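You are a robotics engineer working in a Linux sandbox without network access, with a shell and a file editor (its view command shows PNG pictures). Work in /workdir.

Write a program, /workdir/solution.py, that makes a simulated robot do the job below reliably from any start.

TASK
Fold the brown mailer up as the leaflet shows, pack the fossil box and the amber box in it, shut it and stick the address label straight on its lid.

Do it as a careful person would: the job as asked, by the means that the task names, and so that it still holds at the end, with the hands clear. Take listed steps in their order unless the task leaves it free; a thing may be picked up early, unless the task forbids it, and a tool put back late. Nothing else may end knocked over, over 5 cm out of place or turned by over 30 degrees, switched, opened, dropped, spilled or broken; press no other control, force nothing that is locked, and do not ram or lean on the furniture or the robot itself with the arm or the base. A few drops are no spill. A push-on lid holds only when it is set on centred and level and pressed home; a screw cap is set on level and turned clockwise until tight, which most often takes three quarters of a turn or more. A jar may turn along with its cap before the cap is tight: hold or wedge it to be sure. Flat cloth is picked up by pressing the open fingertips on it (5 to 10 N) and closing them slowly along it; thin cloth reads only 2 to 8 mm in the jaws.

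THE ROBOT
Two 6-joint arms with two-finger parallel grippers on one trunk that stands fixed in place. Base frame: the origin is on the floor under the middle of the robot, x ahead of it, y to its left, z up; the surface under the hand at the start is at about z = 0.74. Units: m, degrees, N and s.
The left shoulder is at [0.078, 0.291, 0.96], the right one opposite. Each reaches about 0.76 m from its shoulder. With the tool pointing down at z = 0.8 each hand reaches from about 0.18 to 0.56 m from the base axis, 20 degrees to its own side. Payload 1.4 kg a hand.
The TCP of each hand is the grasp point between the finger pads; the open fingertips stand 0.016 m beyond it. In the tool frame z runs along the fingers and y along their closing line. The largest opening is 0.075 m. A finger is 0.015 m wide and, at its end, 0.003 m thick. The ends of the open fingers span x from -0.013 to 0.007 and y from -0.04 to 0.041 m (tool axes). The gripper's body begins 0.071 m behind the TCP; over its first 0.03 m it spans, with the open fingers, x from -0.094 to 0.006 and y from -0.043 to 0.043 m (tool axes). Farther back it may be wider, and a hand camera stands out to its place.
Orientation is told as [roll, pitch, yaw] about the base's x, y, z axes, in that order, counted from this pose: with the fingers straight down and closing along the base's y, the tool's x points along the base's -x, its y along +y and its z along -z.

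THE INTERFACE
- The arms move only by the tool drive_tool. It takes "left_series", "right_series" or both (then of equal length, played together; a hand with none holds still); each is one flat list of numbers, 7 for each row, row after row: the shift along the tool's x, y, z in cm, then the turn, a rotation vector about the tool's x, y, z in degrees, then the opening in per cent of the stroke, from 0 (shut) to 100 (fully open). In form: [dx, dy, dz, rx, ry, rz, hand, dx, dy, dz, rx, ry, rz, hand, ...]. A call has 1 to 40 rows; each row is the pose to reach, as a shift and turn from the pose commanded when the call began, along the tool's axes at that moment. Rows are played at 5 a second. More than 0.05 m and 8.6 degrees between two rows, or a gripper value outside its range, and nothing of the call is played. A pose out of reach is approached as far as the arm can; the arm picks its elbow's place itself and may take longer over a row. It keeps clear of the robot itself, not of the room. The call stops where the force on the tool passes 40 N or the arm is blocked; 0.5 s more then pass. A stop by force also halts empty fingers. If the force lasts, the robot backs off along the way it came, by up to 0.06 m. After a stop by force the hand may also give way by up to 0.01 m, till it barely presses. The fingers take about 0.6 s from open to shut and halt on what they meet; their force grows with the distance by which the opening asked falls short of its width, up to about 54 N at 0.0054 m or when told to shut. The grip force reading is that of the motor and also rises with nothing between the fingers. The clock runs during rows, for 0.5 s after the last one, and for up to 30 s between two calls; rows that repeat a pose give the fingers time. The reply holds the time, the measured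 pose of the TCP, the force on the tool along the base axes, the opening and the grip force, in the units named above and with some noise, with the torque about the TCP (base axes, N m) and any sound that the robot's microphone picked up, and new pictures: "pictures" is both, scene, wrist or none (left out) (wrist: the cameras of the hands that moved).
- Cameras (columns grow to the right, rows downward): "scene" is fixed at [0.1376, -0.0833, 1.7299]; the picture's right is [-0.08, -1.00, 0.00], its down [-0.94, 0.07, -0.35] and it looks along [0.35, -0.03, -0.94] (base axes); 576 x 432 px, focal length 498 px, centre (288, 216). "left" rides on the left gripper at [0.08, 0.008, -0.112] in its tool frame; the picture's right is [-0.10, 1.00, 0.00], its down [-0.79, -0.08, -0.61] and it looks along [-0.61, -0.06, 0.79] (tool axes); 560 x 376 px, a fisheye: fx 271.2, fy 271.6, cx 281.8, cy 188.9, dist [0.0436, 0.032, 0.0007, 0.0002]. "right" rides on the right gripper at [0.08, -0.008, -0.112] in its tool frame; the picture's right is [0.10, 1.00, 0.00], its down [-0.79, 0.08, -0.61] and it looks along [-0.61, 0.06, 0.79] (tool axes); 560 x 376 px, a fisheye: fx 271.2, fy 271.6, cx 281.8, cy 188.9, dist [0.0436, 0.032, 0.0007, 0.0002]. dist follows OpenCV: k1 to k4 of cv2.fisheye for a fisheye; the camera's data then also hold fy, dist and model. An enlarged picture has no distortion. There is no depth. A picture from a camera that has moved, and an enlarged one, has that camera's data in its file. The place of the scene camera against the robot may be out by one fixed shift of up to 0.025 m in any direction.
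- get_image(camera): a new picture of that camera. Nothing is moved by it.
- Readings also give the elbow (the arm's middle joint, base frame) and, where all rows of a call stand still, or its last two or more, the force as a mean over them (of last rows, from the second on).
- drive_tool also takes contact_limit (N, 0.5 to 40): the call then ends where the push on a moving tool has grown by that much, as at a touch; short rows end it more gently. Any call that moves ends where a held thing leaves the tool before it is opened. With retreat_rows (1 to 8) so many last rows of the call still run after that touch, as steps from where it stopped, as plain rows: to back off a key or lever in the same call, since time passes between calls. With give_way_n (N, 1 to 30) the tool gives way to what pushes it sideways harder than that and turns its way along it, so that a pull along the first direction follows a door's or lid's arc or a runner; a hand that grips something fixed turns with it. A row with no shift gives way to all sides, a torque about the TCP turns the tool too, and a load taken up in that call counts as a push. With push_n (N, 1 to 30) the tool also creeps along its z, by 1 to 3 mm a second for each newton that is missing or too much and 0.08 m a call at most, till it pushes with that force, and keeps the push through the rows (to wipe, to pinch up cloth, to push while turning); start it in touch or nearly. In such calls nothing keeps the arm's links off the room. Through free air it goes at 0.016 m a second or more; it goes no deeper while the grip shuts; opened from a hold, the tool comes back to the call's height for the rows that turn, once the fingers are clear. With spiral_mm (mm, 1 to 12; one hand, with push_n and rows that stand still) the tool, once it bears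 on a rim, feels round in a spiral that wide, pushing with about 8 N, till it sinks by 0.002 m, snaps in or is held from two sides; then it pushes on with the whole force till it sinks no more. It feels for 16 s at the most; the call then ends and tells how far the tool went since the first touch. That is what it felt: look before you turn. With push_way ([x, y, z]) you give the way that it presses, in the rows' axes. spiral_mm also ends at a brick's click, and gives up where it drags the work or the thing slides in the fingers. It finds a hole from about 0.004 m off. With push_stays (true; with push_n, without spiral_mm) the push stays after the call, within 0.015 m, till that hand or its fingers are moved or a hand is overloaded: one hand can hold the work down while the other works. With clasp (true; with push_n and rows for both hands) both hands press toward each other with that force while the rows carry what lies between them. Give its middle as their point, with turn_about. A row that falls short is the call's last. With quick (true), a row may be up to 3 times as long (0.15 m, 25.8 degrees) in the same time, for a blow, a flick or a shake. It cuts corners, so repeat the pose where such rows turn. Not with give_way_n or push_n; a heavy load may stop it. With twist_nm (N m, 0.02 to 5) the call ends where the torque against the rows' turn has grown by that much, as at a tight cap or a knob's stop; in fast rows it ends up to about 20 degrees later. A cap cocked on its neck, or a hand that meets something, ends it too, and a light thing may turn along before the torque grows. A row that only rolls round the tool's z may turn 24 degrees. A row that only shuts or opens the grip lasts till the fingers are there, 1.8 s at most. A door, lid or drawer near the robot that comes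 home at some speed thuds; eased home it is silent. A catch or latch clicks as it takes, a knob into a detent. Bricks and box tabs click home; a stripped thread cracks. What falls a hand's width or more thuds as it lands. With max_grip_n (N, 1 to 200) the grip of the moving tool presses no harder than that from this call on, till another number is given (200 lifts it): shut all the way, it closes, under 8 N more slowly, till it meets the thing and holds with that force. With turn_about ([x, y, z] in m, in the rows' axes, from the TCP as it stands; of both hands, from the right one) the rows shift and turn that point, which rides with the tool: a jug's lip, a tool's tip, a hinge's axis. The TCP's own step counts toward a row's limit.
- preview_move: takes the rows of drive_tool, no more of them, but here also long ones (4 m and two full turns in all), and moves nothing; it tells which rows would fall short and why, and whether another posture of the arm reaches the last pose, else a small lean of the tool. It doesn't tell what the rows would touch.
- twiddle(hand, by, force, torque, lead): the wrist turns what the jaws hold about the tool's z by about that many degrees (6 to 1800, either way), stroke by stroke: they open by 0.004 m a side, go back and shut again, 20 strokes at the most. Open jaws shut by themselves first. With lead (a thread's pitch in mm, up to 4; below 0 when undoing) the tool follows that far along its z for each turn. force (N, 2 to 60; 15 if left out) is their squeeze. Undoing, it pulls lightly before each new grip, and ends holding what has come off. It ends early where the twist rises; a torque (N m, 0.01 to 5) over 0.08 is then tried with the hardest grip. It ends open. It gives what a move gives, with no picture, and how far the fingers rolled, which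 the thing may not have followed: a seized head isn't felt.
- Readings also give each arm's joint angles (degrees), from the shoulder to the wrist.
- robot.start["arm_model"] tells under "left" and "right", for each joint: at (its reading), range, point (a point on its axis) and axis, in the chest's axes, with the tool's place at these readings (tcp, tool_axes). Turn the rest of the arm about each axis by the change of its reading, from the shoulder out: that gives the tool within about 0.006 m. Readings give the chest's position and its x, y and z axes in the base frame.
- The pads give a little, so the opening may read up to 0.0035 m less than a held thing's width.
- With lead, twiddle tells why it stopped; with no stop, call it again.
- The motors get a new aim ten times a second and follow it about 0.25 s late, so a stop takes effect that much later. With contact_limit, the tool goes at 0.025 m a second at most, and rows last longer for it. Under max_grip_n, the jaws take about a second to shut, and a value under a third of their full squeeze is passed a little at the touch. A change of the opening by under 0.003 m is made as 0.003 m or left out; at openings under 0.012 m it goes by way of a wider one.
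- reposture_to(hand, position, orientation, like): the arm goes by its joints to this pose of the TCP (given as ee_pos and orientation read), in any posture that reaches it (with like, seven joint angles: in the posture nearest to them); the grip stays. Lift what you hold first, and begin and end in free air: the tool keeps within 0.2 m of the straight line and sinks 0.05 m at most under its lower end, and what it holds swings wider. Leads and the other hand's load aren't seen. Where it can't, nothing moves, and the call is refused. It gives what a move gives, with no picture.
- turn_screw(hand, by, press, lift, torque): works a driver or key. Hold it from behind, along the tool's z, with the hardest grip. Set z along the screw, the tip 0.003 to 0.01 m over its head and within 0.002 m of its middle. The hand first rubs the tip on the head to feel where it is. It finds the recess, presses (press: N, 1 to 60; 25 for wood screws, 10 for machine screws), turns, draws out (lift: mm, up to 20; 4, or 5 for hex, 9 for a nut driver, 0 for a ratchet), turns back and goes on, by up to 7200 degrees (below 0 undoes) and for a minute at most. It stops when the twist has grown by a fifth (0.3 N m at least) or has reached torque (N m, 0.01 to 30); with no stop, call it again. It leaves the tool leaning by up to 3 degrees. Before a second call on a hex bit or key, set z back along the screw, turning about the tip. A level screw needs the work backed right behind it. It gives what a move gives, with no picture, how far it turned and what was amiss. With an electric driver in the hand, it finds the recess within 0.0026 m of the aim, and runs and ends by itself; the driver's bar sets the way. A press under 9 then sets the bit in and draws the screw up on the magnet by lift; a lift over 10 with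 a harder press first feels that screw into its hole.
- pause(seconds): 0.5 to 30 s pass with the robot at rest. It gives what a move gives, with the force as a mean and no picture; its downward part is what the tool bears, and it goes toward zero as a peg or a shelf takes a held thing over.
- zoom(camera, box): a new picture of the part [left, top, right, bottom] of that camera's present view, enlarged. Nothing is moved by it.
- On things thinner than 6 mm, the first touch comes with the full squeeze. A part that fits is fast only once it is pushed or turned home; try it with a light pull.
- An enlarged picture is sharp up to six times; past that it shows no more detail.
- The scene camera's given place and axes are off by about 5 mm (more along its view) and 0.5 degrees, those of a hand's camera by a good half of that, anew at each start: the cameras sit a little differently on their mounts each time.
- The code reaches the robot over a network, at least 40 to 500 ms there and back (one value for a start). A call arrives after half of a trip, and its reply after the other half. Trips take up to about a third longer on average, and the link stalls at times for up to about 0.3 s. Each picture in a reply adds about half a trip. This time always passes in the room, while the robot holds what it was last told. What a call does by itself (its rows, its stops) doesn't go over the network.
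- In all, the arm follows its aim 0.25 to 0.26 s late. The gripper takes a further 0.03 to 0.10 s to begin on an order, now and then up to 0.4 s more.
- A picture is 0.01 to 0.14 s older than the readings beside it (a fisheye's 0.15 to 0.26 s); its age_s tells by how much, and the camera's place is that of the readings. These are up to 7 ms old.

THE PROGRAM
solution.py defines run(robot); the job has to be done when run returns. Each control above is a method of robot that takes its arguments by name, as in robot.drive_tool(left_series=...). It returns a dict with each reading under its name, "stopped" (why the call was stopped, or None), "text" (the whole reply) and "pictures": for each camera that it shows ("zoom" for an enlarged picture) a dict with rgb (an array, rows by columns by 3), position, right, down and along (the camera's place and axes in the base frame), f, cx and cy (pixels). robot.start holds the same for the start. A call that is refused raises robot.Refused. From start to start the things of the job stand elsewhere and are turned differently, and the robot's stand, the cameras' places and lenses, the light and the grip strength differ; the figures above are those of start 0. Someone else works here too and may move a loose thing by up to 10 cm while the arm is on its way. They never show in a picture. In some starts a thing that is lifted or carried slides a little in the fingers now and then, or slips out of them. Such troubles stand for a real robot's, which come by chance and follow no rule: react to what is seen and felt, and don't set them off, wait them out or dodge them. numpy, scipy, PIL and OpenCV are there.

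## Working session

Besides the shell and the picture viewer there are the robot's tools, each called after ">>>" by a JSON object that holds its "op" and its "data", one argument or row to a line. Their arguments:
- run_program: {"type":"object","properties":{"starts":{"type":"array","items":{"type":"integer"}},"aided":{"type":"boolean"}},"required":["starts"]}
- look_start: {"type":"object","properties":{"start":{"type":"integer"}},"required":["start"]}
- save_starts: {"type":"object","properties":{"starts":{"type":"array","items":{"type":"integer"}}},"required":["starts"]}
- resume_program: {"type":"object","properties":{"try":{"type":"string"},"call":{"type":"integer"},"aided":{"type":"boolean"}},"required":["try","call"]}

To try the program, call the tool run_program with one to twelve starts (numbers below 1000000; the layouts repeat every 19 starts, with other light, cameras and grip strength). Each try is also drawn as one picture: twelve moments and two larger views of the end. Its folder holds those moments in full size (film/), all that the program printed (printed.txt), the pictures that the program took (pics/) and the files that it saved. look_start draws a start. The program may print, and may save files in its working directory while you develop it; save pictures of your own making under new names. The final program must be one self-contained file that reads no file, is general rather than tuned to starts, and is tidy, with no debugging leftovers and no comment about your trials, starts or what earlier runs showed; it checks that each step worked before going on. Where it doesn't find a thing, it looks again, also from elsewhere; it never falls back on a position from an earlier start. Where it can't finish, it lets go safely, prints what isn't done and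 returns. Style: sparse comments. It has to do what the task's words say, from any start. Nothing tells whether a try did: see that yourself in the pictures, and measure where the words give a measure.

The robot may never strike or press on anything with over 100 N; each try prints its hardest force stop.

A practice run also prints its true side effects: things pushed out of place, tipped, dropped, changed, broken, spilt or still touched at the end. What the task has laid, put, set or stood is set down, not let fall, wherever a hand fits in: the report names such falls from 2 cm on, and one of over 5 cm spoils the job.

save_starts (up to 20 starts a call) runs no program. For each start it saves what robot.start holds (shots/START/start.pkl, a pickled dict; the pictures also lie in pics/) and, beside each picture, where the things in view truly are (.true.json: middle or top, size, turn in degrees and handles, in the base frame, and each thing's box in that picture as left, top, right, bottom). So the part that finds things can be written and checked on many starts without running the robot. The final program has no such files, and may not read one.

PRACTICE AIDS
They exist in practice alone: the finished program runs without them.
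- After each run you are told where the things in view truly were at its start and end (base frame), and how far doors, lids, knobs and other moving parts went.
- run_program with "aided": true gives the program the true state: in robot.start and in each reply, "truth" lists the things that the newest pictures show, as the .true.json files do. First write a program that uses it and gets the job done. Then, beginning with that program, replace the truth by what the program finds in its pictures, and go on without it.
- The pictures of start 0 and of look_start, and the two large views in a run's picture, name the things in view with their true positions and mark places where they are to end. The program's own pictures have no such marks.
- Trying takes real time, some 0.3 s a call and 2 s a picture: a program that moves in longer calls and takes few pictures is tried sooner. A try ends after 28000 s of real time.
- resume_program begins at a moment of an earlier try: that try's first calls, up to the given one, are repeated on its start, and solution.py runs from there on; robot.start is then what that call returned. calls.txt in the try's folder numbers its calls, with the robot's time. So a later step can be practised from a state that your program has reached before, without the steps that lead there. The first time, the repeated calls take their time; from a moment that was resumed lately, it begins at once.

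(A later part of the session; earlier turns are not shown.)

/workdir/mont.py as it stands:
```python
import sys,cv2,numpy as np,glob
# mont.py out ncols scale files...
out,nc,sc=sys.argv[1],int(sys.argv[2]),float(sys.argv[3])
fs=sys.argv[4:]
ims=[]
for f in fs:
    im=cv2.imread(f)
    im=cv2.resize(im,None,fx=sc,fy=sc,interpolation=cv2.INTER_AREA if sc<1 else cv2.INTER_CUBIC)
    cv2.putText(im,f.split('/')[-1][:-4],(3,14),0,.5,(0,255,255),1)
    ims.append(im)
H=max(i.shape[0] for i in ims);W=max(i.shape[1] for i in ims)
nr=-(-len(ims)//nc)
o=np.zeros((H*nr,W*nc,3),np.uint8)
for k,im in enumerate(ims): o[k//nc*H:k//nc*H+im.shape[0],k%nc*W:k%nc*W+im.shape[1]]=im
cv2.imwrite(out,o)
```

View /workdir/tmp/a.png

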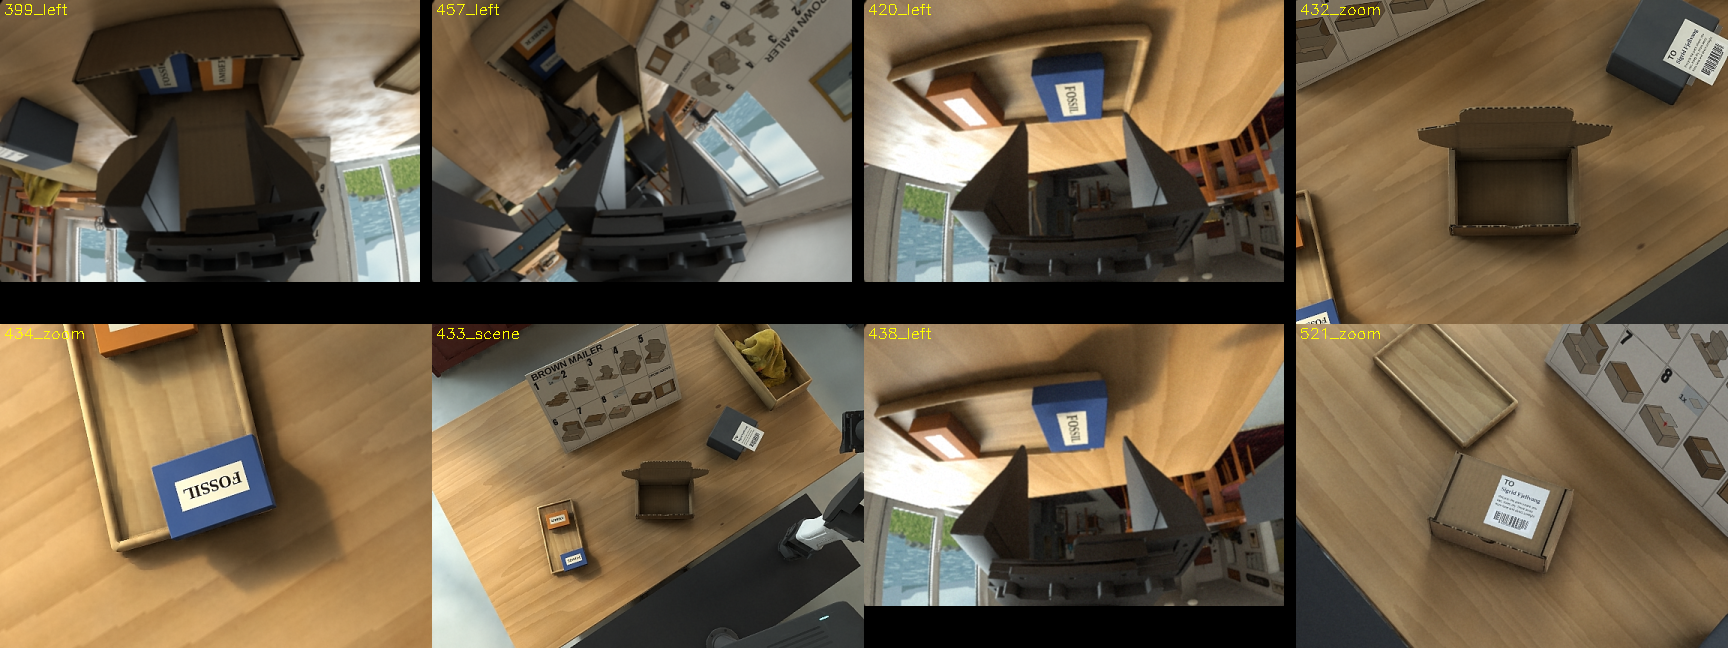

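```bash
cd /workdir; cmp solution.py old/v115/final.py && echo unchanged
```

```text
unchanged
```

>>> {"op": "run_program", "data": {
  "starts": [3021,3022,3023,3024,3025,3026,3027,3044,3046,3049]
}}

```text
start 3021: the program ran to its end; ended at 1425 s after 506 calls; force stops 0; side effects: none; picture: runs/116_start3021/film.png
truly, at the start (base frame, m): brown mailer middle [0.432, -0.033, 0.741], turned -110.0 degrees; fossil box middle [0.532, 0.252, 0.753], turned -103.0 degrees; brown mailer inside top [0.436, -0.034, 0.743], turned -110.0 degrees; amber box middle [0.438, 0.273, 0.753], turned -103.0 degrees; address label middle [0.471, -0.367, 0.815], turned -55.0 degrees; brown mailer left front ear middle [0.39, 0.095, 0.741], turned to -0.0 degrees (shut 90.0, open 0.0); brown mailer right front ear middle [0.319, -0.105, 0.741], turned to -0.0 degrees (shut 90.0, open 0.0); brown mailer left inner wall middle [0.493, 0.138, 0.741], turned to 0.0 degrees (shut 90.0, open 0.0); swap tray middle [0.485, 0.262, 0.746], turned -103.0 degrees; brown mailer left wall top middle [0.482, 0.107, 0.741], turned to 0.0 degrees (shut 90.0, open 0.0); brown mailer right wall top middle [0.383, -0.172, 0.741], turned to 0.0 degrees (shut 90.0, open 0.0); brown mailer right inner wall middle [0.372, -0.203, 0.741], turned to 0.0 degrees (shut 90.0, open 0.0); brown mailer left outer wall middle [0.471, 0.076, 0.741], turned to -0.0 degrees (shut 90.0, open 0.0); brown mailer right outer wall middle [0.394, -0.141, 0.741], turned to -0.0 degrees (shut 90.0, open 0.0); brown mailer front wall middle [0.354, -0.005, 0.741], turned to 0.0 degrees (shut 90.0, open 0.0); brown mailer right back ear middle [0.474, -0.16, 0.741], turned to 0.0 degrees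 (shut 90.0, open 0.0)
truly, at the end (base frame, m): brown mailer middle [0.39, -0.008, 0.741], turned -61.0 degrees; address label middle [0.407, -0.024, 0.8], turned -61.0 degrees; label feeder middle [0.508, -0.341, 0.777], turned -55.0 degrees
truly, parts that move: brown mailer left front ear turns from 90 (shut) to 0 (open) degrees: -0 at the start, -1.4 to 150.6 on the way, 89.5 at the end; brown mailer right front ear turns from 90 (shut) to 0 (open) degrees: -0 at the start, -0 to 147.2 on the way, 89.5 at the end; brown mailer left inner wall turns from 90 (shut) to 0 (open) degrees: 0 at the start, -3.3 to 112.7 on the way, 98.3 at the end; brown mailer left wall top turns from 90 (shut) to 0 (open) degrees: 0 at the start, 0 to 98.3 on the way, 80.9 at the end; brown mailer right wall top turns from 90 (shut) to 0 (open) degrees: 0 at the start, -0.2 to 99.3 on the way, 80.9 at the end; brown mailer right inner wall turns from 90 (shut) to 0 (open) degrees: 0 at the start, -3 to 111.8 on the way, 98.4 at the end; brown mailer left outer wall turns from 90 (shut) to 0 (open) degrees: -0 at the start, -0 to 90.5 on the way, 89.6 at the end; brown mailer right outer wall turns from 90 (shut) to 0 (open) degrees: -0 at the start, -0 to 90.4 on the way, 89.6 at the end
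The mailer is folded, packed, shut and labelled.

start 3022: the program ran to its end; ended at 1358 s after 483 calls; force stops 0; side effects: none; picture: runs/116_start3022/film.png
truly, at the start (base frame, m): brown mailer middle [0.402, 0.004, 0.741], turned -125.0 degrees; fossil box middle [0.434, 0.348, 0.753], turned 109.0 degrees; brown mailer inside top [0.405, 0.002, 0.743], turned -125.0 degrees; amber box middle [0.525, 0.379, 0.753], turned 109.0 degrees; address label middle [0.468, -0.306, 0.815], turned -56.0 degrees; brown mailer right wall top middle [0.317, -0.117, 0.741], turned to 0.0 degrees (shut 90.0, open 0.0); brown mailer right outer wall middle [0.336, -0.09, 0.741], turned to -0.0 degrees (shut 90.0, open 0.0); brown mailer right inner wall middle [0.298, -0.143, 0.741], turned to 0.0 degrees (shut 90.0, open 0.0); brown mailer right front ear middle [0.274, -0.035, 0.741], turned to -0.0 degrees (shut 90.0, open 0.0); brown mailer right back ear middle [0.408, -0.13, 0.741], turned to 0.0 degrees (shut 90.0, open 0.0); brown mailer left front ear middle [0.396, 0.139, 0.741], turned to -0.0 degrees (shut 90.0, open 0.0); swap tray middle [0.48, 0.363, 0.746], turned 109.0 degrees; brown mailer left inner wall middle [0.506, 0.152, 0.741], turned to 0.0 degrees (shut 90.0, open 0.0); brown mailer front wall middle [0.334, 0.052, 0.741], turned to 0.0 degrees (shut 90.0, open 0.0); brown mailer back wall middle [0.47, -0.044, 0.741], turned to -0.0 degrees (shut 90.0, open 0.0); brown mailer left wall top middle [0.487, 0.126, 0.741], turned to 0.0 degrees (shut 90.0, open 0.0)
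truly, at the end (base frame, m): brown mailer middle [0.405, 0.01, 0.741], turned -61.0 degrees; address label middle [0.419, -0.001, 0.8], turned -61.0 degrees; swap tray middle [0.48, 0.363, 0.746], turned 109.0 degrees
truly, parts that move: brown mailer right wall top turns from 90 (shut) to 0 (open) degrees: 0 at the start, 0 to 98.7 on the way, 81 at the end; brown mailer right outer wall turns from 90 (shut) to 0 (open) degrees: -0 at the start, -0 to 90.5 on the way, 89.6 at the end; brown mailer right inner wall turns from 90 (shut) to 0 (open) degrees: 0 at the start, -3.2 to 110.8 on the way, 98.2 at the end; brown mailer right front ear turns from 90 (shut) to 0 (open) degrees: -0 at the start, -1.4 to 152.7 on the way, 89.5 at the end; brown mailer right back ear turns from 90 (shut) to 0 (open) degrees: 0 at the start, -25.6 to 154.8 on the way, 89.5 at the end; brown mailer left front ear turns from 90 (shut) to 0 (open) degrees: -0 at the start, -0 to 148.9 on the way, 89.5 at the end; brown mailer left inner wall turns from 90 (shut) to 0 (open) degrees: 0 at the start, -3.1 to 111.1 on the way, 98.6 at the end; brown mailer front wall turns from 90 (shut) to 0 (open) degrees: 0 at the start, 0 to 97 on the way, 89.3 at the end
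The mailer is folded, packed, shut and labelled.

start 3023: the program ran to its end; ended at 1439 s after 520 calls; force stops 0; side effects: none; picture: runs/116_start3023/film.png
truly, at the start (base frame, m): brown mailer middle [0.372, 0.057, 0.741], turned -115.0 degrees; fossil box middle [0.441, 0.336, 0.753], turned -99.0 degrees; brown mailer inside top [0.376, 0.055, 0.743], turned -115.0 degrees; amber box middle [0.346, 0.351, 0.753], turned -99.0 degrees; address label middle [0.432, -0.24, 0.815], turned -81.0 degrees; brown mailer right wall top middle [0.31, -0.078, 0.741], turned to 0.0 degrees (shut 90.0, open 0.0); brown mailer right outer wall middle [0.324, -0.048, 0.741], turned to -0.0 degrees (shut 90.0, open 0.0); brown mailer right inner wall middle [0.296, -0.107, 0.741], turned to 0.0 degrees (shut 90.0, open 0.0); brown mailer right back ear middle [0.402, -0.074, 0.741], turned to 0.0 degrees (shut 90.0, open 0.0); brown mailer right front ear middle [0.253, -0.005, 0.741], turned to -0.0 degrees (shut 90.0, open 0.0); brown mailer right lid wing middle [0.482, -0.1, 0.741], turned to 0.0 degrees (shut 90.0, open 0.0); brown mailer back wall middle [0.448, 0.021, 0.741], turned to -0.0 degrees (shut 90.0, open 0.0); brown mailer front wall middle [0.297, 0.092, 0.741], turned to 0.0 degrees (shut 90.0, open 0.0); label feeder middle [0.477, -0.233, 0.777], turned -81.0 degrees; brown mailer left front ear middle [0.342, 0.187, 0.741], turned to -0.0 degrees (shut 90.0, open 0.0); brown mailer lid middle [0.522, -0.013, 0.741], turned to -0.0 degrees (shut 90.0, open 0.0)
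truly, at the end (base frame, m): address label middle [0.417, 0.036, 0.8], turned -61.0 degrees; swap tray middle [0.394, 0.344, 0.746], turned -99.0 degrees; yellow t-shirt middle [0.606, -0.475, 0.785], its own corners (two of the hem, then the upper outer ends) [[0.604, -0.538, 0.747], [0.601, -0.486, 0.746], [0.702, -0.419, 0.746], [0.523, -0.524, 0.746]], the middle of its top edge [0.63, -0.422, 0.761], 16% lying open
truly, parts that move: brown mailer right wall top turns from 90 (shut) to 0 (open) degrees: 0 at the start, -0.2 to 98.9 on the way, 81.3 at the end; brown mailer right outer wall turns from 90 (shut) to 0 (open) degrees: -0 at the start, -0 to 90.5 on the way, 89.6 at the end; brown mailer right inner wall turns from 90 (shut) to 0 (open) degrees: 0 at the start, -3.5 to 113.5 on the way, 97.9 at the end; brown mailer right back ear turns from 90 (shut) to 0 (open) degrees: 0 at the start, -21.8 to 161 on the way, 89.5 at the end; brown mailer right front ear turns from 90 (shut) to 0 (open) degrees: -0 at the start, -0 to 147 on the way, 89.5 at the end; brown mailer right lid wing turns from 90 (shut) to 0 (open) degrees: 0 at the start, -4.4 to 160.1 on the way, 95.8 at the end; brown mailer back wall turns from 90 (shut) to 0 (open) degrees: -0 at the start, -0 to 145.6 on the way, 91 at the end; brown mailer front wall turns from 90 (shut) to 0 (open) degrees: 0 at the start, 0 to 100.2 on the way, 89.4 at the end
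The mailer is folded, packed, shut and labelled.

start 3024: the program ran to its end; ended at 1333 s after 460 calls; force stops 0; side effects: none; picture: runs/116_start3024/film.png
truly, at the start (base frame, m): brown mailer middle [0.395, -0.011, 0.741], turned -62.0 degrees; fossil box middle [0.474, 0.287, 0.753], turned 103.0 degrees; brown mailer inside top [0.399, -0.009, 0.743], turned -62.0 degrees; amber box middle [0.568, 0.308, 0.753], turned 103.0 degrees; address label middle [0.524, -0.32, 0.815], turned -125.0 degrees; brown mailer right front ear middle [0.372, -0.143, 0.741], turned to -0.0 degrees (shut 90.0, open 0.0); brown mailer front wall middle [0.322, -0.05, 0.741], turned to 0.0 degrees (shut 90.0, open 0.0); brown mailer right outer wall middle [0.449, -0.113, 0.741], turned to -0.0 degrees (shut 90.0, open 0.0); brown mailer right wall top middle [0.464, -0.142, 0.741], turned to 0.0 degrees (shut 90.0, open 0.0); brown mailer left front ear middle [0.273, 0.044, 0.741], turned to -0.0 degrees (shut 90.0, open 0.0); brown mailer right inner wall middle [0.48, -0.171, 0.741], turned to 0.0 degrees (shut 90.0, open 0.0); brown mailer right back ear middle [0.517, -0.067, 0.741], turned to 0.0 degrees (shut 90.0, open 0.0); brown mailer left outer wall middle [0.341, 0.091, 0.741], turned to -0.0 degrees (shut 90.0, open 0.0); brown mailer back wall middle [0.469, 0.028, 0.741], turned to -0.0 degrees (shut 90.0, open 0.0); brown mailer left wall top middle [0.326, 0.12, 0.741], turned to 0.0 degrees (shut 90.0, open 0.0); brown mailer left back ear middle [0.418, 0.121, 0.741], turned to 0.0 degrees (shut 90.0, open 0.0)
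truly, at the end (base frame, m): address label middle [0.425, 0.031, 0.8], turned -60.0 degrees
truly, parts that move: brown mailer right front ear turns from 90 (shut) to 0 (open) degrees: -0 at the start, -0 to 150.2 on the way, 89.5 at the end; brown mailer front wall turns from 90 (shut) to 0 (open) degrees: 0 at the start, 0 to 92.8 on the way, 89.4 at the end; brown mailer right outer wall turns from 90 (shut) to 0 (open) degrees: -0 at the start, -0 to 90.4 on the way, 89.6 at the end; brown mailer right wall top turns from 90 (shut) to 0 (open) degrees: 0 at the start, -0.1 to 99.2 on the way, 81.4 at the end; brown mailer left front ear turns from 90 (shut) to 0 (open) degrees: -0 at the start, -1.4 to 151.9 on the way, 89.5 at the end; brown mailer right inner wall turns from 90 (shut) to 0 (open) degrees: 0 at the start, -4.5 to 112.9 on the way, 97.9 at the end; brown mailer right back ear turns from 90 (shut) to 0 (open) degrees: 0 at the start, -26.7 to 151.9 on the way, 89.5 at the end; brown mailer left outer wall turns from 90 (shut) to 0 (open) degrees: -0 at the start, -0 to 90.5 on the way, 89.6 at the end
The mailer is folded, packed, shut and labelled.

start 3025: the program ran to its end; ended at 1628 s after 521 calls; force stops 0; side effects: none; picture: runs/116_start3025/film.png
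truly, at the start (base frame, m): brown mailer middle [0.25, 0.08, 0.741], turned -114.0 degrees; fossil box middle [0.328, 0.365, 0.753], turned 96.0 degrees; brown mailer inside top [0.254, 0.078, 0.743], turned -114.0 degrees; amber box middle [0.423, 0.376, 0.753], turned 96.0 degrees; address label middle [0.345, -0.302, 0.815], turned -98.0 degrees; brown mailer right back ear middle [0.281, -0.051, 0.741], turned to 0.0 degrees (shut 90.0, open 0.0); brown mailer right outer wall middle [0.203, -0.026, 0.741], turned to -0.0 degrees (shut 90.0, open 0.0); brown mailer right wall top middle [0.189, -0.056, 0.741], turned to 0.0 degrees (shut 90.0, open 0.0); brown mailer right lid wing middle [0.362, -0.076, 0.741], turned to 0.0 degrees (shut 90.0, open 0.0); brown mailer back wall middle [0.326, 0.045, 0.741], turned to -0.0 degrees (shut 90.0, open 0.0); brown mailer right inner wall middle [0.176, -0.085, 0.741], turned to 0.0 degrees (shut 90.0, open 0.0); brown mailer lid middle [0.401, 0.012, 0.741], turned to -0.0 degrees (shut 90.0, open 0.0); swap tray middle [0.375, 0.37, 0.746], turned 96.0 degrees; brown mailer left inner wall middle [0.324, 0.244, 0.741], turned to 0.0 degrees (shut 90.0, open 0.0); brown mailer right front ear middle [0.132, 0.017, 0.741], turned to -0.0 degrees (shut 90.0, open 0.0); brown mailer left wall top middle [0.311, 0.215, 0.741], turned to 0.0 degrees (shut 90.0, open 0.0)
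truly, at the end (base frame, m): address label middle [0.418, 0.004, 0.8], turned -59.0 degrees; swap tray middle [0.376, 0.37, 0.746], turned 96.0 degrees; label feeder middle [0.39, -0.308, 0.777], turned -98.0 degrees; yellow t-shirt middle [0.556, -0.475, 0.785], its own corners (two of the hem, then the upper outer ends) [[0.554, -0.538, 0.747], [0.551, -0.486, 0.746], [0.652, -0.419, 0.746], [0.473, -0.524, 0.746]], the middle of its top edge [0.58, -0.422, 0.761], 16% lying open; washing trug middle [0.56, -0.477, 0.775], turned -90.0 degrees
truly, parts that move: brown mailer right back ear turns from 90 (shut) to 0 (open) degrees: 0 at the start, -18.9 to 149.1 on the way, 89.5 at the end; brown mailer right outer wall turns from 90 (shut) to 0 (open) degrees: -0 at the start, -0 to 90.5 on the way, 89.6 at the end; brown mailer right wall top turns from 90 (shut) to 0 (open) degrees: 0 at the start, 0 to 97.6 on the way, 81 at the end; brown mailer right lid wing turns from 90 (shut) to 0 (open) degrees: 0 at the start, 0 to 154.9 on the way, 92.7 at the end; brown mailer back wall turns from 90 (shut) to 0 (open) degrees: -0 at the start, -0 to 144.5 on the way, 91 at the end; brown mailer right inner wall turns from 90 (shut) to 0 (open) degrees: 0 at the start, -2.7 to 107.9 on the way, 98.2 at the end; brown mailer lid turns from 90 (shut) to 0 (open) degrees: -0 at the start, -7 to 91.5 on the way, 91.5 at the end; brown mailer left inner wall turns from 90 (shut) to 0 (open) degrees: 0 at the start, -4.4 to 113 on the way, 98.9 at the end
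The mailer is folded, packed, shut and labelled.

start 3026: the program ran to its end; ended at 1445 s after 499 calls; force stops 0; side effects: none; picture: runs/116_start3026/film.png
truly, at the start (base frame, m): brown mailer middle [0.4, -0.051, 0.741], turned -121.0 degrees; fossil box middle [0.503, 0.306, 0.753], turned -79.0 degrees; brown mailer inside top [0.403, -0.053, 0.743], turned -121.0 degrees; amber box middle [0.409, 0.287, 0.753], turned -79.0 degrees; address label middle [0.451, -0.375, 0.815], turned -85.0 degrees; brown mailer right outer wall middle [0.341, -0.15, 0.741], turned to -0.0 degrees (shut 90.0, open 0.0); brown mailer right wall top middle [0.324, -0.178, 0.741], turned to 0.0 degrees (shut 90.0, open 0.0); brown mailer right back ear middle [0.416, -0.184, 0.741], turned to 0.0 degrees (shut 90.0, open 0.0); brown mailer right inner wall middle [0.307, -0.206, 0.741], turned to 0.0 degrees (shut 90.0, open 0.0); brown mailer left front ear middle [0.384, 0.082, 0.741], turned to -0.0 degrees (shut 90.0, open 0.0); brown mailer right front ear middle [0.275, -0.1, 0.741], turned to -0.0 degrees (shut 90.0, open 0.0); brown mailer back wall middle [0.472, -0.094, 0.741], turned to -0.0 degrees (shut 90.0, open 0.0); brown mailer front wall middle [0.328, -0.008, 0.741], turned to 0.0 degrees (shut 90.0, open 0.0); brown mailer right lid wing middle [0.493, -0.218, 0.741], turned to 0.0 degrees (shut 90.0, open 0.0); brown mailer left outer wall middle [0.459, 0.048, 0.741], turned to -0.0 degrees (shut 90.0, open 0.0); brown mailer left wall top middle [0.476, 0.077, 0.741], turned to 0.0 degrees (shut 90.0, open 0.0)
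truly, at the end (base frame, m): brown mailer middle [0.414, 0.019, 0.741], turned -62.0 degrees; address label middle [0.43, 0.007, 0.8], turned -62.0 degrees; label feeder middle [0.497, -0.371, 0.777], turned -85.0 degrees; swap tray middle [0.456, 0.297, 0.746], turned -79.0 degrees
truly, parts that move: brown mailer right outer wall turns from 90 (shut) to 0 (open) degrees: -0 at the start, -0 to 90.6 on the way, 89.6 at the end; brown mailer right wall top turns from 90 (shut) to 0 (open) degrees: 0 at the start, 0 to 98.9 on the way, 81.2 at the end; brown mailer right back ear turns from 90 (shut) to 0 (open) degrees: 0 at the start, -27.4 to 161.6 on the way, 89.5 at the end; brown mailer right inner wall turns from 90 (shut) to 0 (open) degrees: 0 at the start, -3.5 to 112 on the way, 98 at the end; brown mailer left front ear turns from 90 (shut) to 0 (open) degrees: -0 at the start, -0 to 141 on the way, 89.5 at the end; brown mailer right front ear turns from 90 (shut) to 0 (open) degrees: -0 at the start, -2.7 to 151 on the way, 89.6 at the end; brown mailer back wall turns from 90 (shut) to 0 (open) degrees: -0 at the start, -0 to 147.5 on the way, 91 at the end; brown mailer front wall turns from 90 (shut) to 0 (open) degrees: 0 at the start, 0 to 96.1 on the way, 89.4 at the end
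The mailer is folded, packed, shut and labelled.

start 3027: the program ran to its end; ended at 1542 s after 529 calls; force stops 0; side effects: none; picture: runs/116_start3027/film.png
truly, at the start (base frame, m): brown mailer middle [0.313, 0.094, 0.741], turned -62.0 degrees; fossil box middle [0.307, 0.371, 0.753], turned 81.0 degrees; brown mailer inside top [0.316, 0.096, 0.743], turned -62.0 degrees; amber box middle [0.402, 0.355, 0.753], turned 81.0 degrees; address label middle [0.344, -0.268, 0.815], turned -69.0 degrees; brown mailer right front ear middle [0.291, -0.038, 0.741], turned to -0.0 degrees (shut 90.0, open 0.0); brown mailer left inner wall middle [0.227, 0.253, 0.741], turned to 0.0 degrees (shut 90.0, open 0.0); brown mailer left wall top middle [0.242, 0.225, 0.741], turned to 0.0 degrees (shut 90.0, open 0.0); brown mailer front wall middle [0.239, 0.055, 0.741], turned to 0.0 degrees (shut 90.0, open 0.0); brown mailer right outer wall middle [0.367, -0.008, 0.741], turned to -0.0 degrees (shut 90.0, open 0.0); brown mailer left back ear middle [0.335, 0.226, 0.741], turned to 0.0 degrees (shut 90.0, open 0.0); brown mailer left outer wall middle [0.258, 0.196, 0.741], turned to -0.0 degrees (shut 90.0, open 0.0); swap tray middle [0.354, 0.363, 0.746], turned 81.0 degrees; brown mailer right wall top middle [0.383, -0.037, 0.741], turned to 0.0 degrees (shut 90.0, open 0.0); brown mailer right inner wall middle [0.398, -0.065, 0.741], turned to 0.0 degrees (shut 90.0, open 0.0); brown mailer left lid wing middle [0.413, 0.257, 0.741], turned to 0.0 degrees (shut 90.0, open 0.0)
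truly, at the end (base frame, m): address label middle [0.425, 0.039, 0.8], turned -61.0 degrees; swap tray middle [0.354, 0.369, 0.746], turned 81.0 degrees; label feeder middle [0.386, -0.252, 0.777], turned -69.0 degrees; yellow t-shirt middle [0.556, -0.475, 0.785], its own corners (two of the hem, then the upper outer ends) [[0.554, -0.538, 0.747], [0.551, -0.486, 0.746], [0.652, -0.419, 0.746], [0.473, -0.524, 0.746]], the middle of its top edge [0.58, -0.422, 0.761], 16% lying open; washing trug middle [0.56, -0.477, 0.775], turned -90.0 degrees
truly, parts that move: brown mailer right front ear turns from 90 (shut) to 0 (open) degrees: -0 at the start, -1.4 to 151.2 on the way, 89.5 at the end; brown mailer left inner wall turns from 90 (shut) to 0 (open) degrees: 0 at the start, -3.6 to 112.8 on the way, 98.5 at the end; brown mailer left wall top turns from 90 (shut) to 0 (open) degrees: 0 at the start, -0.2 to 98.9 on the way, 80.7 at the end; brown mailer front wall turns from 90 (shut) to 0 (open) degrees: 0 at the start, 0 to 95.4 on the way, 89.3 at the end; brown mailer right outer wall turns from 90 (shut) to 0 (open) degrees: -0 at the start, -0 to 90.5 on the way, 89.6 at the end; brown mailer left back ear turns from 90 (shut) to 0 (open) degrees: 0 at the start, -22.7 to 169.8 on the way, 89.5 at the end; brown mailer left outer wall turns from 90 (shut) to 0 (open) degrees: -0 at the start, -0 to 90.5 on the way, 89.6 at the end; brown mailer right wall top turns from 90 (shut) to 0 (open) degrees: 0 at the start, 0 to 98.5 on the way, 81.1 at the end
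The mailer is folded, packed, shut and labelled.

start 3044: the program ran to its end; ended at 1467 s after 531 calls; force stops 0; side effects: none; picture: runs/116_start3044/film.png
truly, at the start (base frame, m): brown mailer middle [0.25, 0.08, 0.741], turned -114.0 degrees; fossil box middle [0.328, 0.365, 0.753], turned 96.0 degrees; brown mailer inside top [0.254, 0.078, 0.743], turned -114.0 degrees; amber box middle [0.423, 0.376, 0.753], turned 96.0 degrees; address label middle [0.345, -0.302, 0.815], turned -98.0 degrees; brown mailer right back ear middle [0.281, -0.051, 0.741], turned to 0.0 degrees (shut 90.0, open 0.0); brown mailer left inner wall middle [0.324, 0.244, 0.741], turned to 0.0 degrees (shut 90.0, open 0.0); brown mailer right outer wall middle [0.203, -0.026, 0.741], turned to -0.0 degrees (shut 90.0, open 0.0); swap tray middle [0.375, 0.37, 0.746], turned 96.0 degrees; brown mailer left wall top middle [0.311, 0.215, 0.741], turned to 0.0 degrees (shut 90.0, open 0.0); brown mailer right wall top middle [0.189, -0.056, 0.741], turned to 0.0 degrees (shut 90.0, open 0.0); brown mailer back wall middle [0.326, 0.045, 0.741], turned to -0.0 degrees (shut 90.0, open 0.0); brown mailer right lid wing middle [0.362, -0.076, 0.741], turned to 0.0 degrees (shut 90.0, open 0.0); brown mailer right inner wall middle [0.176, -0.085, 0.741], turned to 0.0 degrees (shut 90.0, open 0.0); brown mailer left outer wall middle [0.298, 0.185, 0.741], turned to -0.0 degrees (shut 90.0, open 0.0); brown mailer lid middle [0.401, 0.012, 0.741], turned to -0.0 degrees (shut 90.0, open 0.0)
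truly, at the end (base frame, m): brown mailer middle [0.406, 0.015, 0.741], turned -60.0 degrees; address label middle [0.414, -0.002, 0.8], turned -60.0 degrees; swap tray middle [0.375, 0.37, 0.746], turned 96.0 degrees; label feeder middle [0.39, -0.308, 0.777], turned -98.0 degrees; yellow t-shirt middle [0.556, -0.475, 0.785], its own corners (two of the hem, then the upper outer ends) [[0.554, -0.538, 0.747], [0.551, -0.486, 0.746], [0.652, -0.419, 0.746], [0.473, -0.524, 0.746]], the middle of its top edge [0.58, -0.422, 0.761], 16% lying open; washing trug middle [0.56, -0.477, 0.775], turned -90.0 degrees
truly, parts that move: brown mailer right back ear turns from 90 (shut) to 0 (open) degrees: 0 at the start, -18.8 to 149.7 on the way, 89.5 at the end; brown mailer left inner wall turns from 90 (shut) to 0 (open) degrees: 0 at the start, -4.5 to 112.4 on the way, 98.7 at the end; brown mailer right outer wall turns from 90 (shut) to 0 (open) degrees: -0 at the start, -0 to 90.4 on the way, 89.6 at the end; brown mailer left wall top turns from 90 (shut) to 0 (open) degrees: 0 at the start, -0.3 to 98.8 on the way, 80.5 at the end; brown mailer right wall top turns from 90 (shut) to 0 (open) degrees: 0 at the start, -2.6 to 98.6 on the way, 80.9 at the end; brown mailer back wall turns from 90 (shut) to 0 (open) degrees: -0 at the start, -0 to 144.5 on the way, 91 at the end; brown mailer right lid wing turns from 90 (shut) to 0 (open) degrees: 0 at the start, 0 to 155.5 on the way, 93 at the end; brown mailer right inner wall turns from 90 (shut) to 0 (open) degrees: 0 at the start, -4.9 to 111.6 on the way, 98.3 at the end
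The mailer is folded, packed, shut and labelled.

start 3046: the program ran to its end; ended at 1543 s after 487 calls; force stops 0; side effects: none; picture: runs/116_start3046/film.png
truly, at the start (base frame, m): brown mailer middle [0.313, 0.094, 0.741], turned -62.0 degrees; fossil box middle [0.307, 0.371, 0.753], turned 81.0 degrees; brown mailer inside top [0.316, 0.096, 0.743], turned -62.0 degrees; amber box middle [0.402, 0.355, 0.753], turned 81.0 degrees; address label middle [0.344, -0.268, 0.815], turned -69.0 degrees; brown mailer right front ear middle [0.291, -0.038, 0.741], turned to -0.0 degrees (shut 90.0, open 0.0); brown mailer front wall middle [0.239, 0.055, 0.741], turned to 0.0 degrees (shut 90.0, open 0.0); brown mailer right outer wall middle [0.367, -0.008, 0.741], turned to -0.0 degrees (shut 90.0, open 0.0); brown mailer right wall top middle [0.383, -0.037, 0.741], turned to 0.0 degrees (shut 90.0, open 0.0); brown mailer right inner wall middle [0.398, -0.065, 0.741], turned to 0.0 degrees (shut 90.0, open 0.0); brown mailer left back ear middle [0.335, 0.226, 0.741], turned to 0.0 degrees (shut 90.0, open 0.0); brown mailer left wall top middle [0.242, 0.225, 0.741], turned to 0.0 degrees (shut 90.0, open 0.0); brown mailer left inner wall middle [0.227, 0.253, 0.741], turned to 0.0 degrees (shut 90.0, open 0.0); brown mailer left outer wall middle [0.258, 0.196, 0.741], turned to -0.0 degrees (shut 90.0, open 0.0); brown mailer right back ear middle [0.435, 0.04, 0.741], turned to 0.0 degrees (shut 90.0, open 0.0); brown mailer left lid wing middle [0.413, 0.257, 0.741], turned to 0.0 degrees (shut 90.0, open 0.0)
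truly, at the end (base frame, m): brown mailer middle [0.414, 0.051, 0.741], turned -62.0 degrees; address label middle [0.422, 0.036, 0.8], turned -62.0 degrees; swap tray middle [0.356, 0.374, 0.746], turned 86.0 degrees; label feeder middle [0.386, -0.252, 0.777], turned -69.0 degrees; yellow t-shirt middle [0.556, -0.475, 0.785], its own corners (two of the hem, then the upper outer ends) [[0.554, -0.538, 0.747], [0.551, -0.486, 0.746], [0.652, -0.419, 0.746], [0.473, -0.524, 0.746]], the middle of its top edge [0.58, -0.422, 0.761], 16% lying open; washing trug middle [0.56, -0.477, 0.775], turned -90.0 degrees
truly, parts that move: brown mailer right front ear turns from 90 (shut) to 0 (open) degrees: -0 at the start, -1.4 to 150.3 on the way, 89.5 at the end; brown mailer front wall turns from 90 (shut) to 0 (open) degrees: 0 at the start, 0 to 93.7 on the way, 89.3 at the end; brown mailer right outer wall turns from 90 (shut) to 0 (open) degrees: -0 at the start, -0 to 90.5 on the way, 89.6 at the end; brown mailer right wall top turns from 90 (shut) to 0 (open) degrees: 0 at the start, 0 to 98.2 on the way, 81.2 at the end; brown mailer right inner wall turns from 90 (shut) to 0 (open) degrees: 0 at the start, -1.7 to 112.3 on the way, 98 at the end; brown mailer left back ear turns from 90 (shut) to 0 (open) degrees: 0 at the start, -18.7 to 162.9 on the way, 89.5 at the end; brown mailer left wall top turns from 90 (shut) to 0 (open) degrees: 0 at the start, -0.2 to 98.9 on the way, 80.9 at the end; brown mailer left inner wall turns from 90 (shut) to 0 (open) degrees: 0 at the start, -2.1 to 112.2 on the way, 98.3 at the end
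The mailer is folded, packed, shut and labelled.

start 3049: the program ran to its end; ended at 1477 s after 519 calls; force stops 0; side effects: none; picture: runs/116_start3049/film.png
truly, at the start (base frame, m): brown mailer middle [0.462, 0.128, 0.741], turned -85.0 degrees; fossil box middle [0.604, 0.326, 0.753], turned -169.0 degrees; brown mailer inside top [0.466, 0.129, 0.743], turned -85.0 degrees; amber box middle [0.586, 0.42, 0.753], turned -169.0 degrees; address label middle [0.502, -0.253, 0.815], turned -50.0 degrees; brown mailer right front ear middle [0.388, 0.016, 0.741], turned to -0.0 degrees (shut 90.0, open 0.0); brown mailer front wall middle [0.379, 0.122, 0.741], turned to 0.0 degrees (shut 90.0, open 0.0); brown mailer right outer wall middle [0.471, 0.013, 0.741], turned to -0.0 degrees (shut 90.0, open 0.0); brown mailer right wall top middle [0.474, -0.019, 0.741], turned to 0.0 degrees (shut 90.0, open 0.0); brown mailer right inner wall middle [0.476, -0.052, 0.741], turned to 0.0 degrees (shut 90.0, open 0.0); brown mailer left front ear middle [0.371, 0.228, 0.741], turned to -0.0 degrees (shut 90.0, open 0.0); brown mailer right back ear middle [0.552, 0.029, 0.741], turned to 0.0 degrees (shut 90.0, open 0.0); brown mailer back wall middle [0.545, 0.135, 0.741], turned to -0.0 degrees (shut 90.0, open 0.0); brown mailer left outer wall middle [0.452, 0.244, 0.741], turned to -0.0 degrees (shut 90.0, open 0.0); label feeder middle [0.537, -0.224, 0.777], turned -50.0 degrees; brown mailer left inner wall middle [0.447, 0.308, 0.741], turned to 0.0 degrees (shut 90.0, open 0.0)
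truly, at the end (base frame, m): address label middle [0.44, 0.042, 0.803], turned -61.0 degrees
truly, parts that move: brown mailer right front ear turns from 90 (shut) to 0 (open) degrees: -0 at the start, -1.5 to 154.4 on the way, 89.5 at the end; brown mailer front wall turns from 90 (shut) to 0 (open) degrees: 0 at the start, 0 to 93.9 on the way, 89.3 at the end; brown mailer right outer wall turns from 90 (shut) to 0 (open) degrees: -0 at the start, -0 to 90.6 on the way, 89.6 at the end; brown mailer right wall top turns from 90 (shut) to 0 (open) degrees: 0 at the start, 0 to 96.2 on the way, 80.3 at the end; brown mailer right inner wall turns from 90 (shut) to 0 (open) degrees: 0 at the start, -2.8 to 112.5 on the way, 98.9 at the end; brown mailer left front ear turns from 90 (shut) to 0 (open) degrees: -0 at the start, -0 to 148.4 on the way, 89.4 at the end; brown mailer right back ear turns from 90 (shut) to 0 (open) degrees: 0 at the start, -20.6 to 155 on the way, 90.1 at the end; brown mailer back wall turns from 90 (shut) to 0 (open) degrees: -0 at the start, -0 to 145.2 on the way, 90.9 at the end
The mailer is folded, packed, shut and labelled.
```

```bash
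cd /workdir; python3 tmp/chk.py 116; p=runs/116_start3049/pics; ls $p/*.png | tail -24 | xargs -n1 basename | tr '\n' ' '; python3 mont.py tmp/b.png 3 1 $(ls $p/*_zoom.png | tail -1) $(ls $p/*_left.png | tail -2) $(ls $p/*_right.png | tail -2) $(ls runs/115_start3011/pics/*_left.png | tail -1)
```

```text
500_zoom.png 505_zoom.png 507_right.png 512_left.png 524_zoom.png 525_scene.png 526_zoom.png 527_zoom.png 528_scene.png 529_zoom.png 530_scene.png 531_zoom.png 533_right.png 535_right.png 537_right.png 542_zoom.png 543_right.png 545_right.png 548_left.png 556_zoom.png 557_scene.png 558_zoom.png 559_scene.png 561_left.png 
```

View /workdir/tmp/a.png

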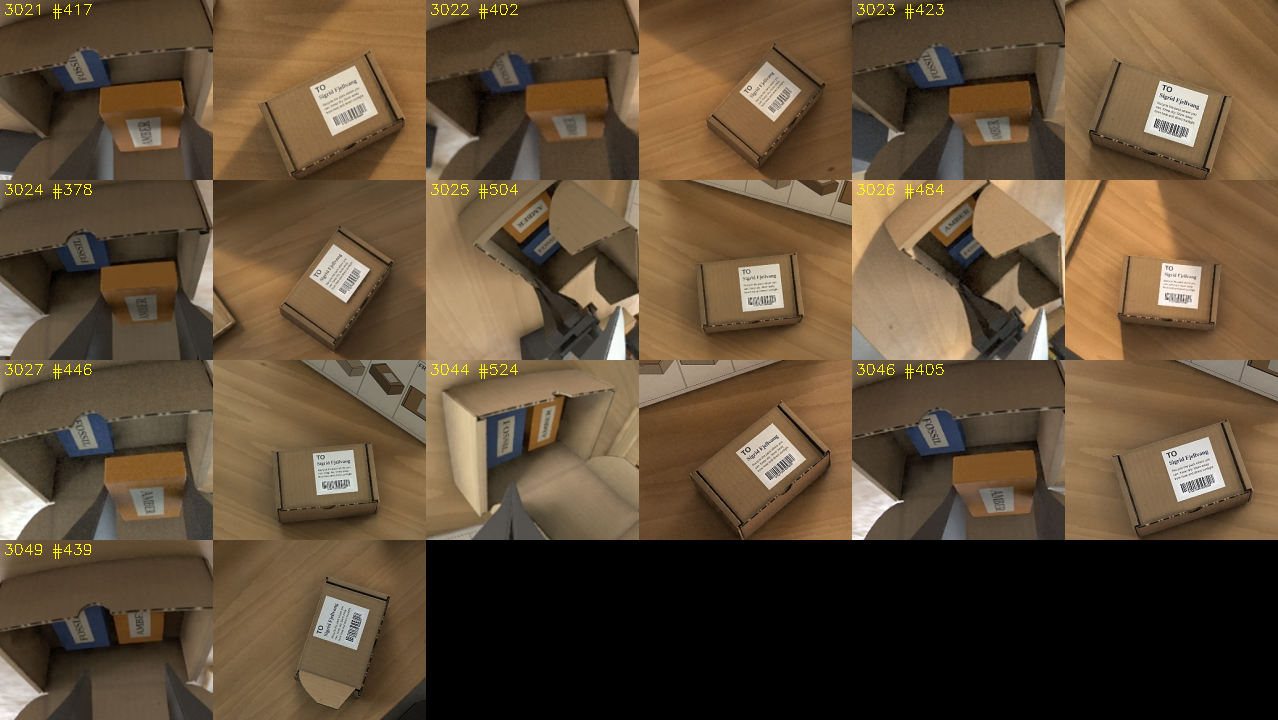

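View /workdir/tmp/b.png

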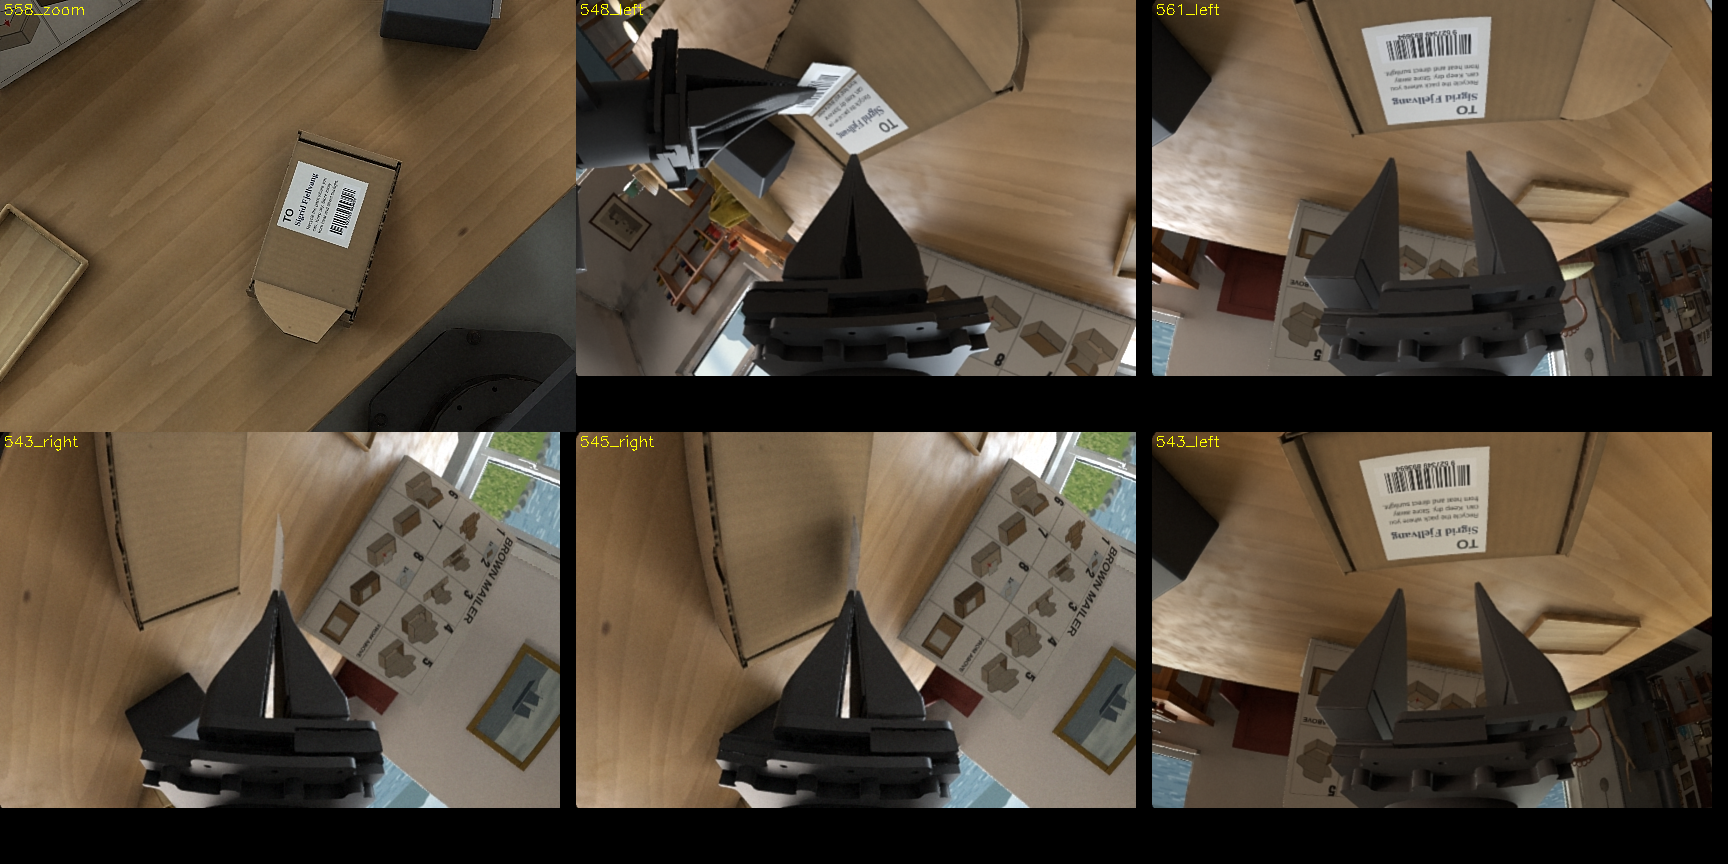

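```bash
cd /workdir && ls runs/116_start3049 && ls runs/116_start3049/pics | grep png | tr '\n' ' ' && cat runs/116_start3049/printed.txt | tail -20 && wc -l job.py core.py vis.py final.py
```

```text
calls.txt
film
film.png
pics
printed.txt
solution.py
000_left.png 000_right.png 000_scene.png 003_scene.png 004_zoom.png 007_zoom.png 008_left.png 009_zoom.png 010_right.png 012_left.png 013_right.png 017_scene.png 018_zoom.png 019_scene.png 020_zoom.png 021_scene.png 022_zoom.png 025_left.png 026_right.png 031_left.png 032_right.png 034_left.png 035_right.png 038_left.png 039_right.png 041_left.png 042_right.png 047_zoom.png 050_right.png 057_left.png 066_left.png 067_zoom.png 069_left.png 078_left.png 079_zoom.png 082_right.png 088_left.png 105_right.png 106_left.png 107_zoom.png 111_left.png 112_right.png 117_left.png 118_right.png 120_left.png 121_right.png 124_left.png 125_right.png 129_zoom.png 131_left.png 132_right.png 137_left.png 138_right.png 140_left.png 141_right.png 145_zoom.png 147_left.png 153_right.png 155_right.png 169_zoom.png 172_right.png 175_zoom.png 177_zoom.png 184_zoom.png 187_left.png 188_right.png 192_left.png 193_right.png 195_left.png 196_right.png 198_left.png 199_right.png 203_zoom.png 205_right.png 210_left.png 213_left.png 224_zoom.png 228_zoom.png 229_left.png 233_right.png 242_right.png 244_zoom.png 251_zoom.png 254_right.png 262_right.png 264_zoom.png 266_right.png 274_right.png 275_zoom.png 277_right.png 284_right.png 285_zoom.png 287_right.png 299_right.png 300_zoom.png 301_right.png 302_zoom.png 315_zoom.png 320_right.png 325_zoom.png 329_zoom.png 330_right.png 333_left.png 341_left.png 343_zoom.png 345_left.png 353_left.png 355_zoom.png 357_left.png 364_left.png 365_zoom.png 367_left.png 379_left.png 380_zoom.png 397_zoom.png 401_zoom.png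 402_scene.png 403_zoom.png 405_left.png 407_left.png 414_left.png 419_left.png 422_scene.png 423_zoom.png 425_left.png 427_left.png 434_left.png 439_left.png 442_zoom.png 443_scene.png 444_zoom.png 446_left.png 450_zoom.png 453_right.png 461_right.png 463_zoom.png 468_right.png 472_zoom.png 474_left.png 482_left.png 484_zoom.png 488_zoom.png 489_right.png 492_left.png 498_left.png 500_zoom.png 505_zoom.png 507_right.png 512_left.png 524_zoom.png 525_scene.png 526_zoom.png 527_zoom.png 528_scene.png 529_zoom.png 530_scene.png 531_zoom.png 533_right.png 535_right.png 537_right.png 542_zoom.png 543_right.png 545_right.png 548_left.png 556_zoom.png 557_scene.png 558_zoom.png 559_scene.png 561_left.png The mailer is folded, packed, shut and labelled.
   529 job.py
   305 core.py
   317 vis.py
  3079 final.py
  4230 total
```

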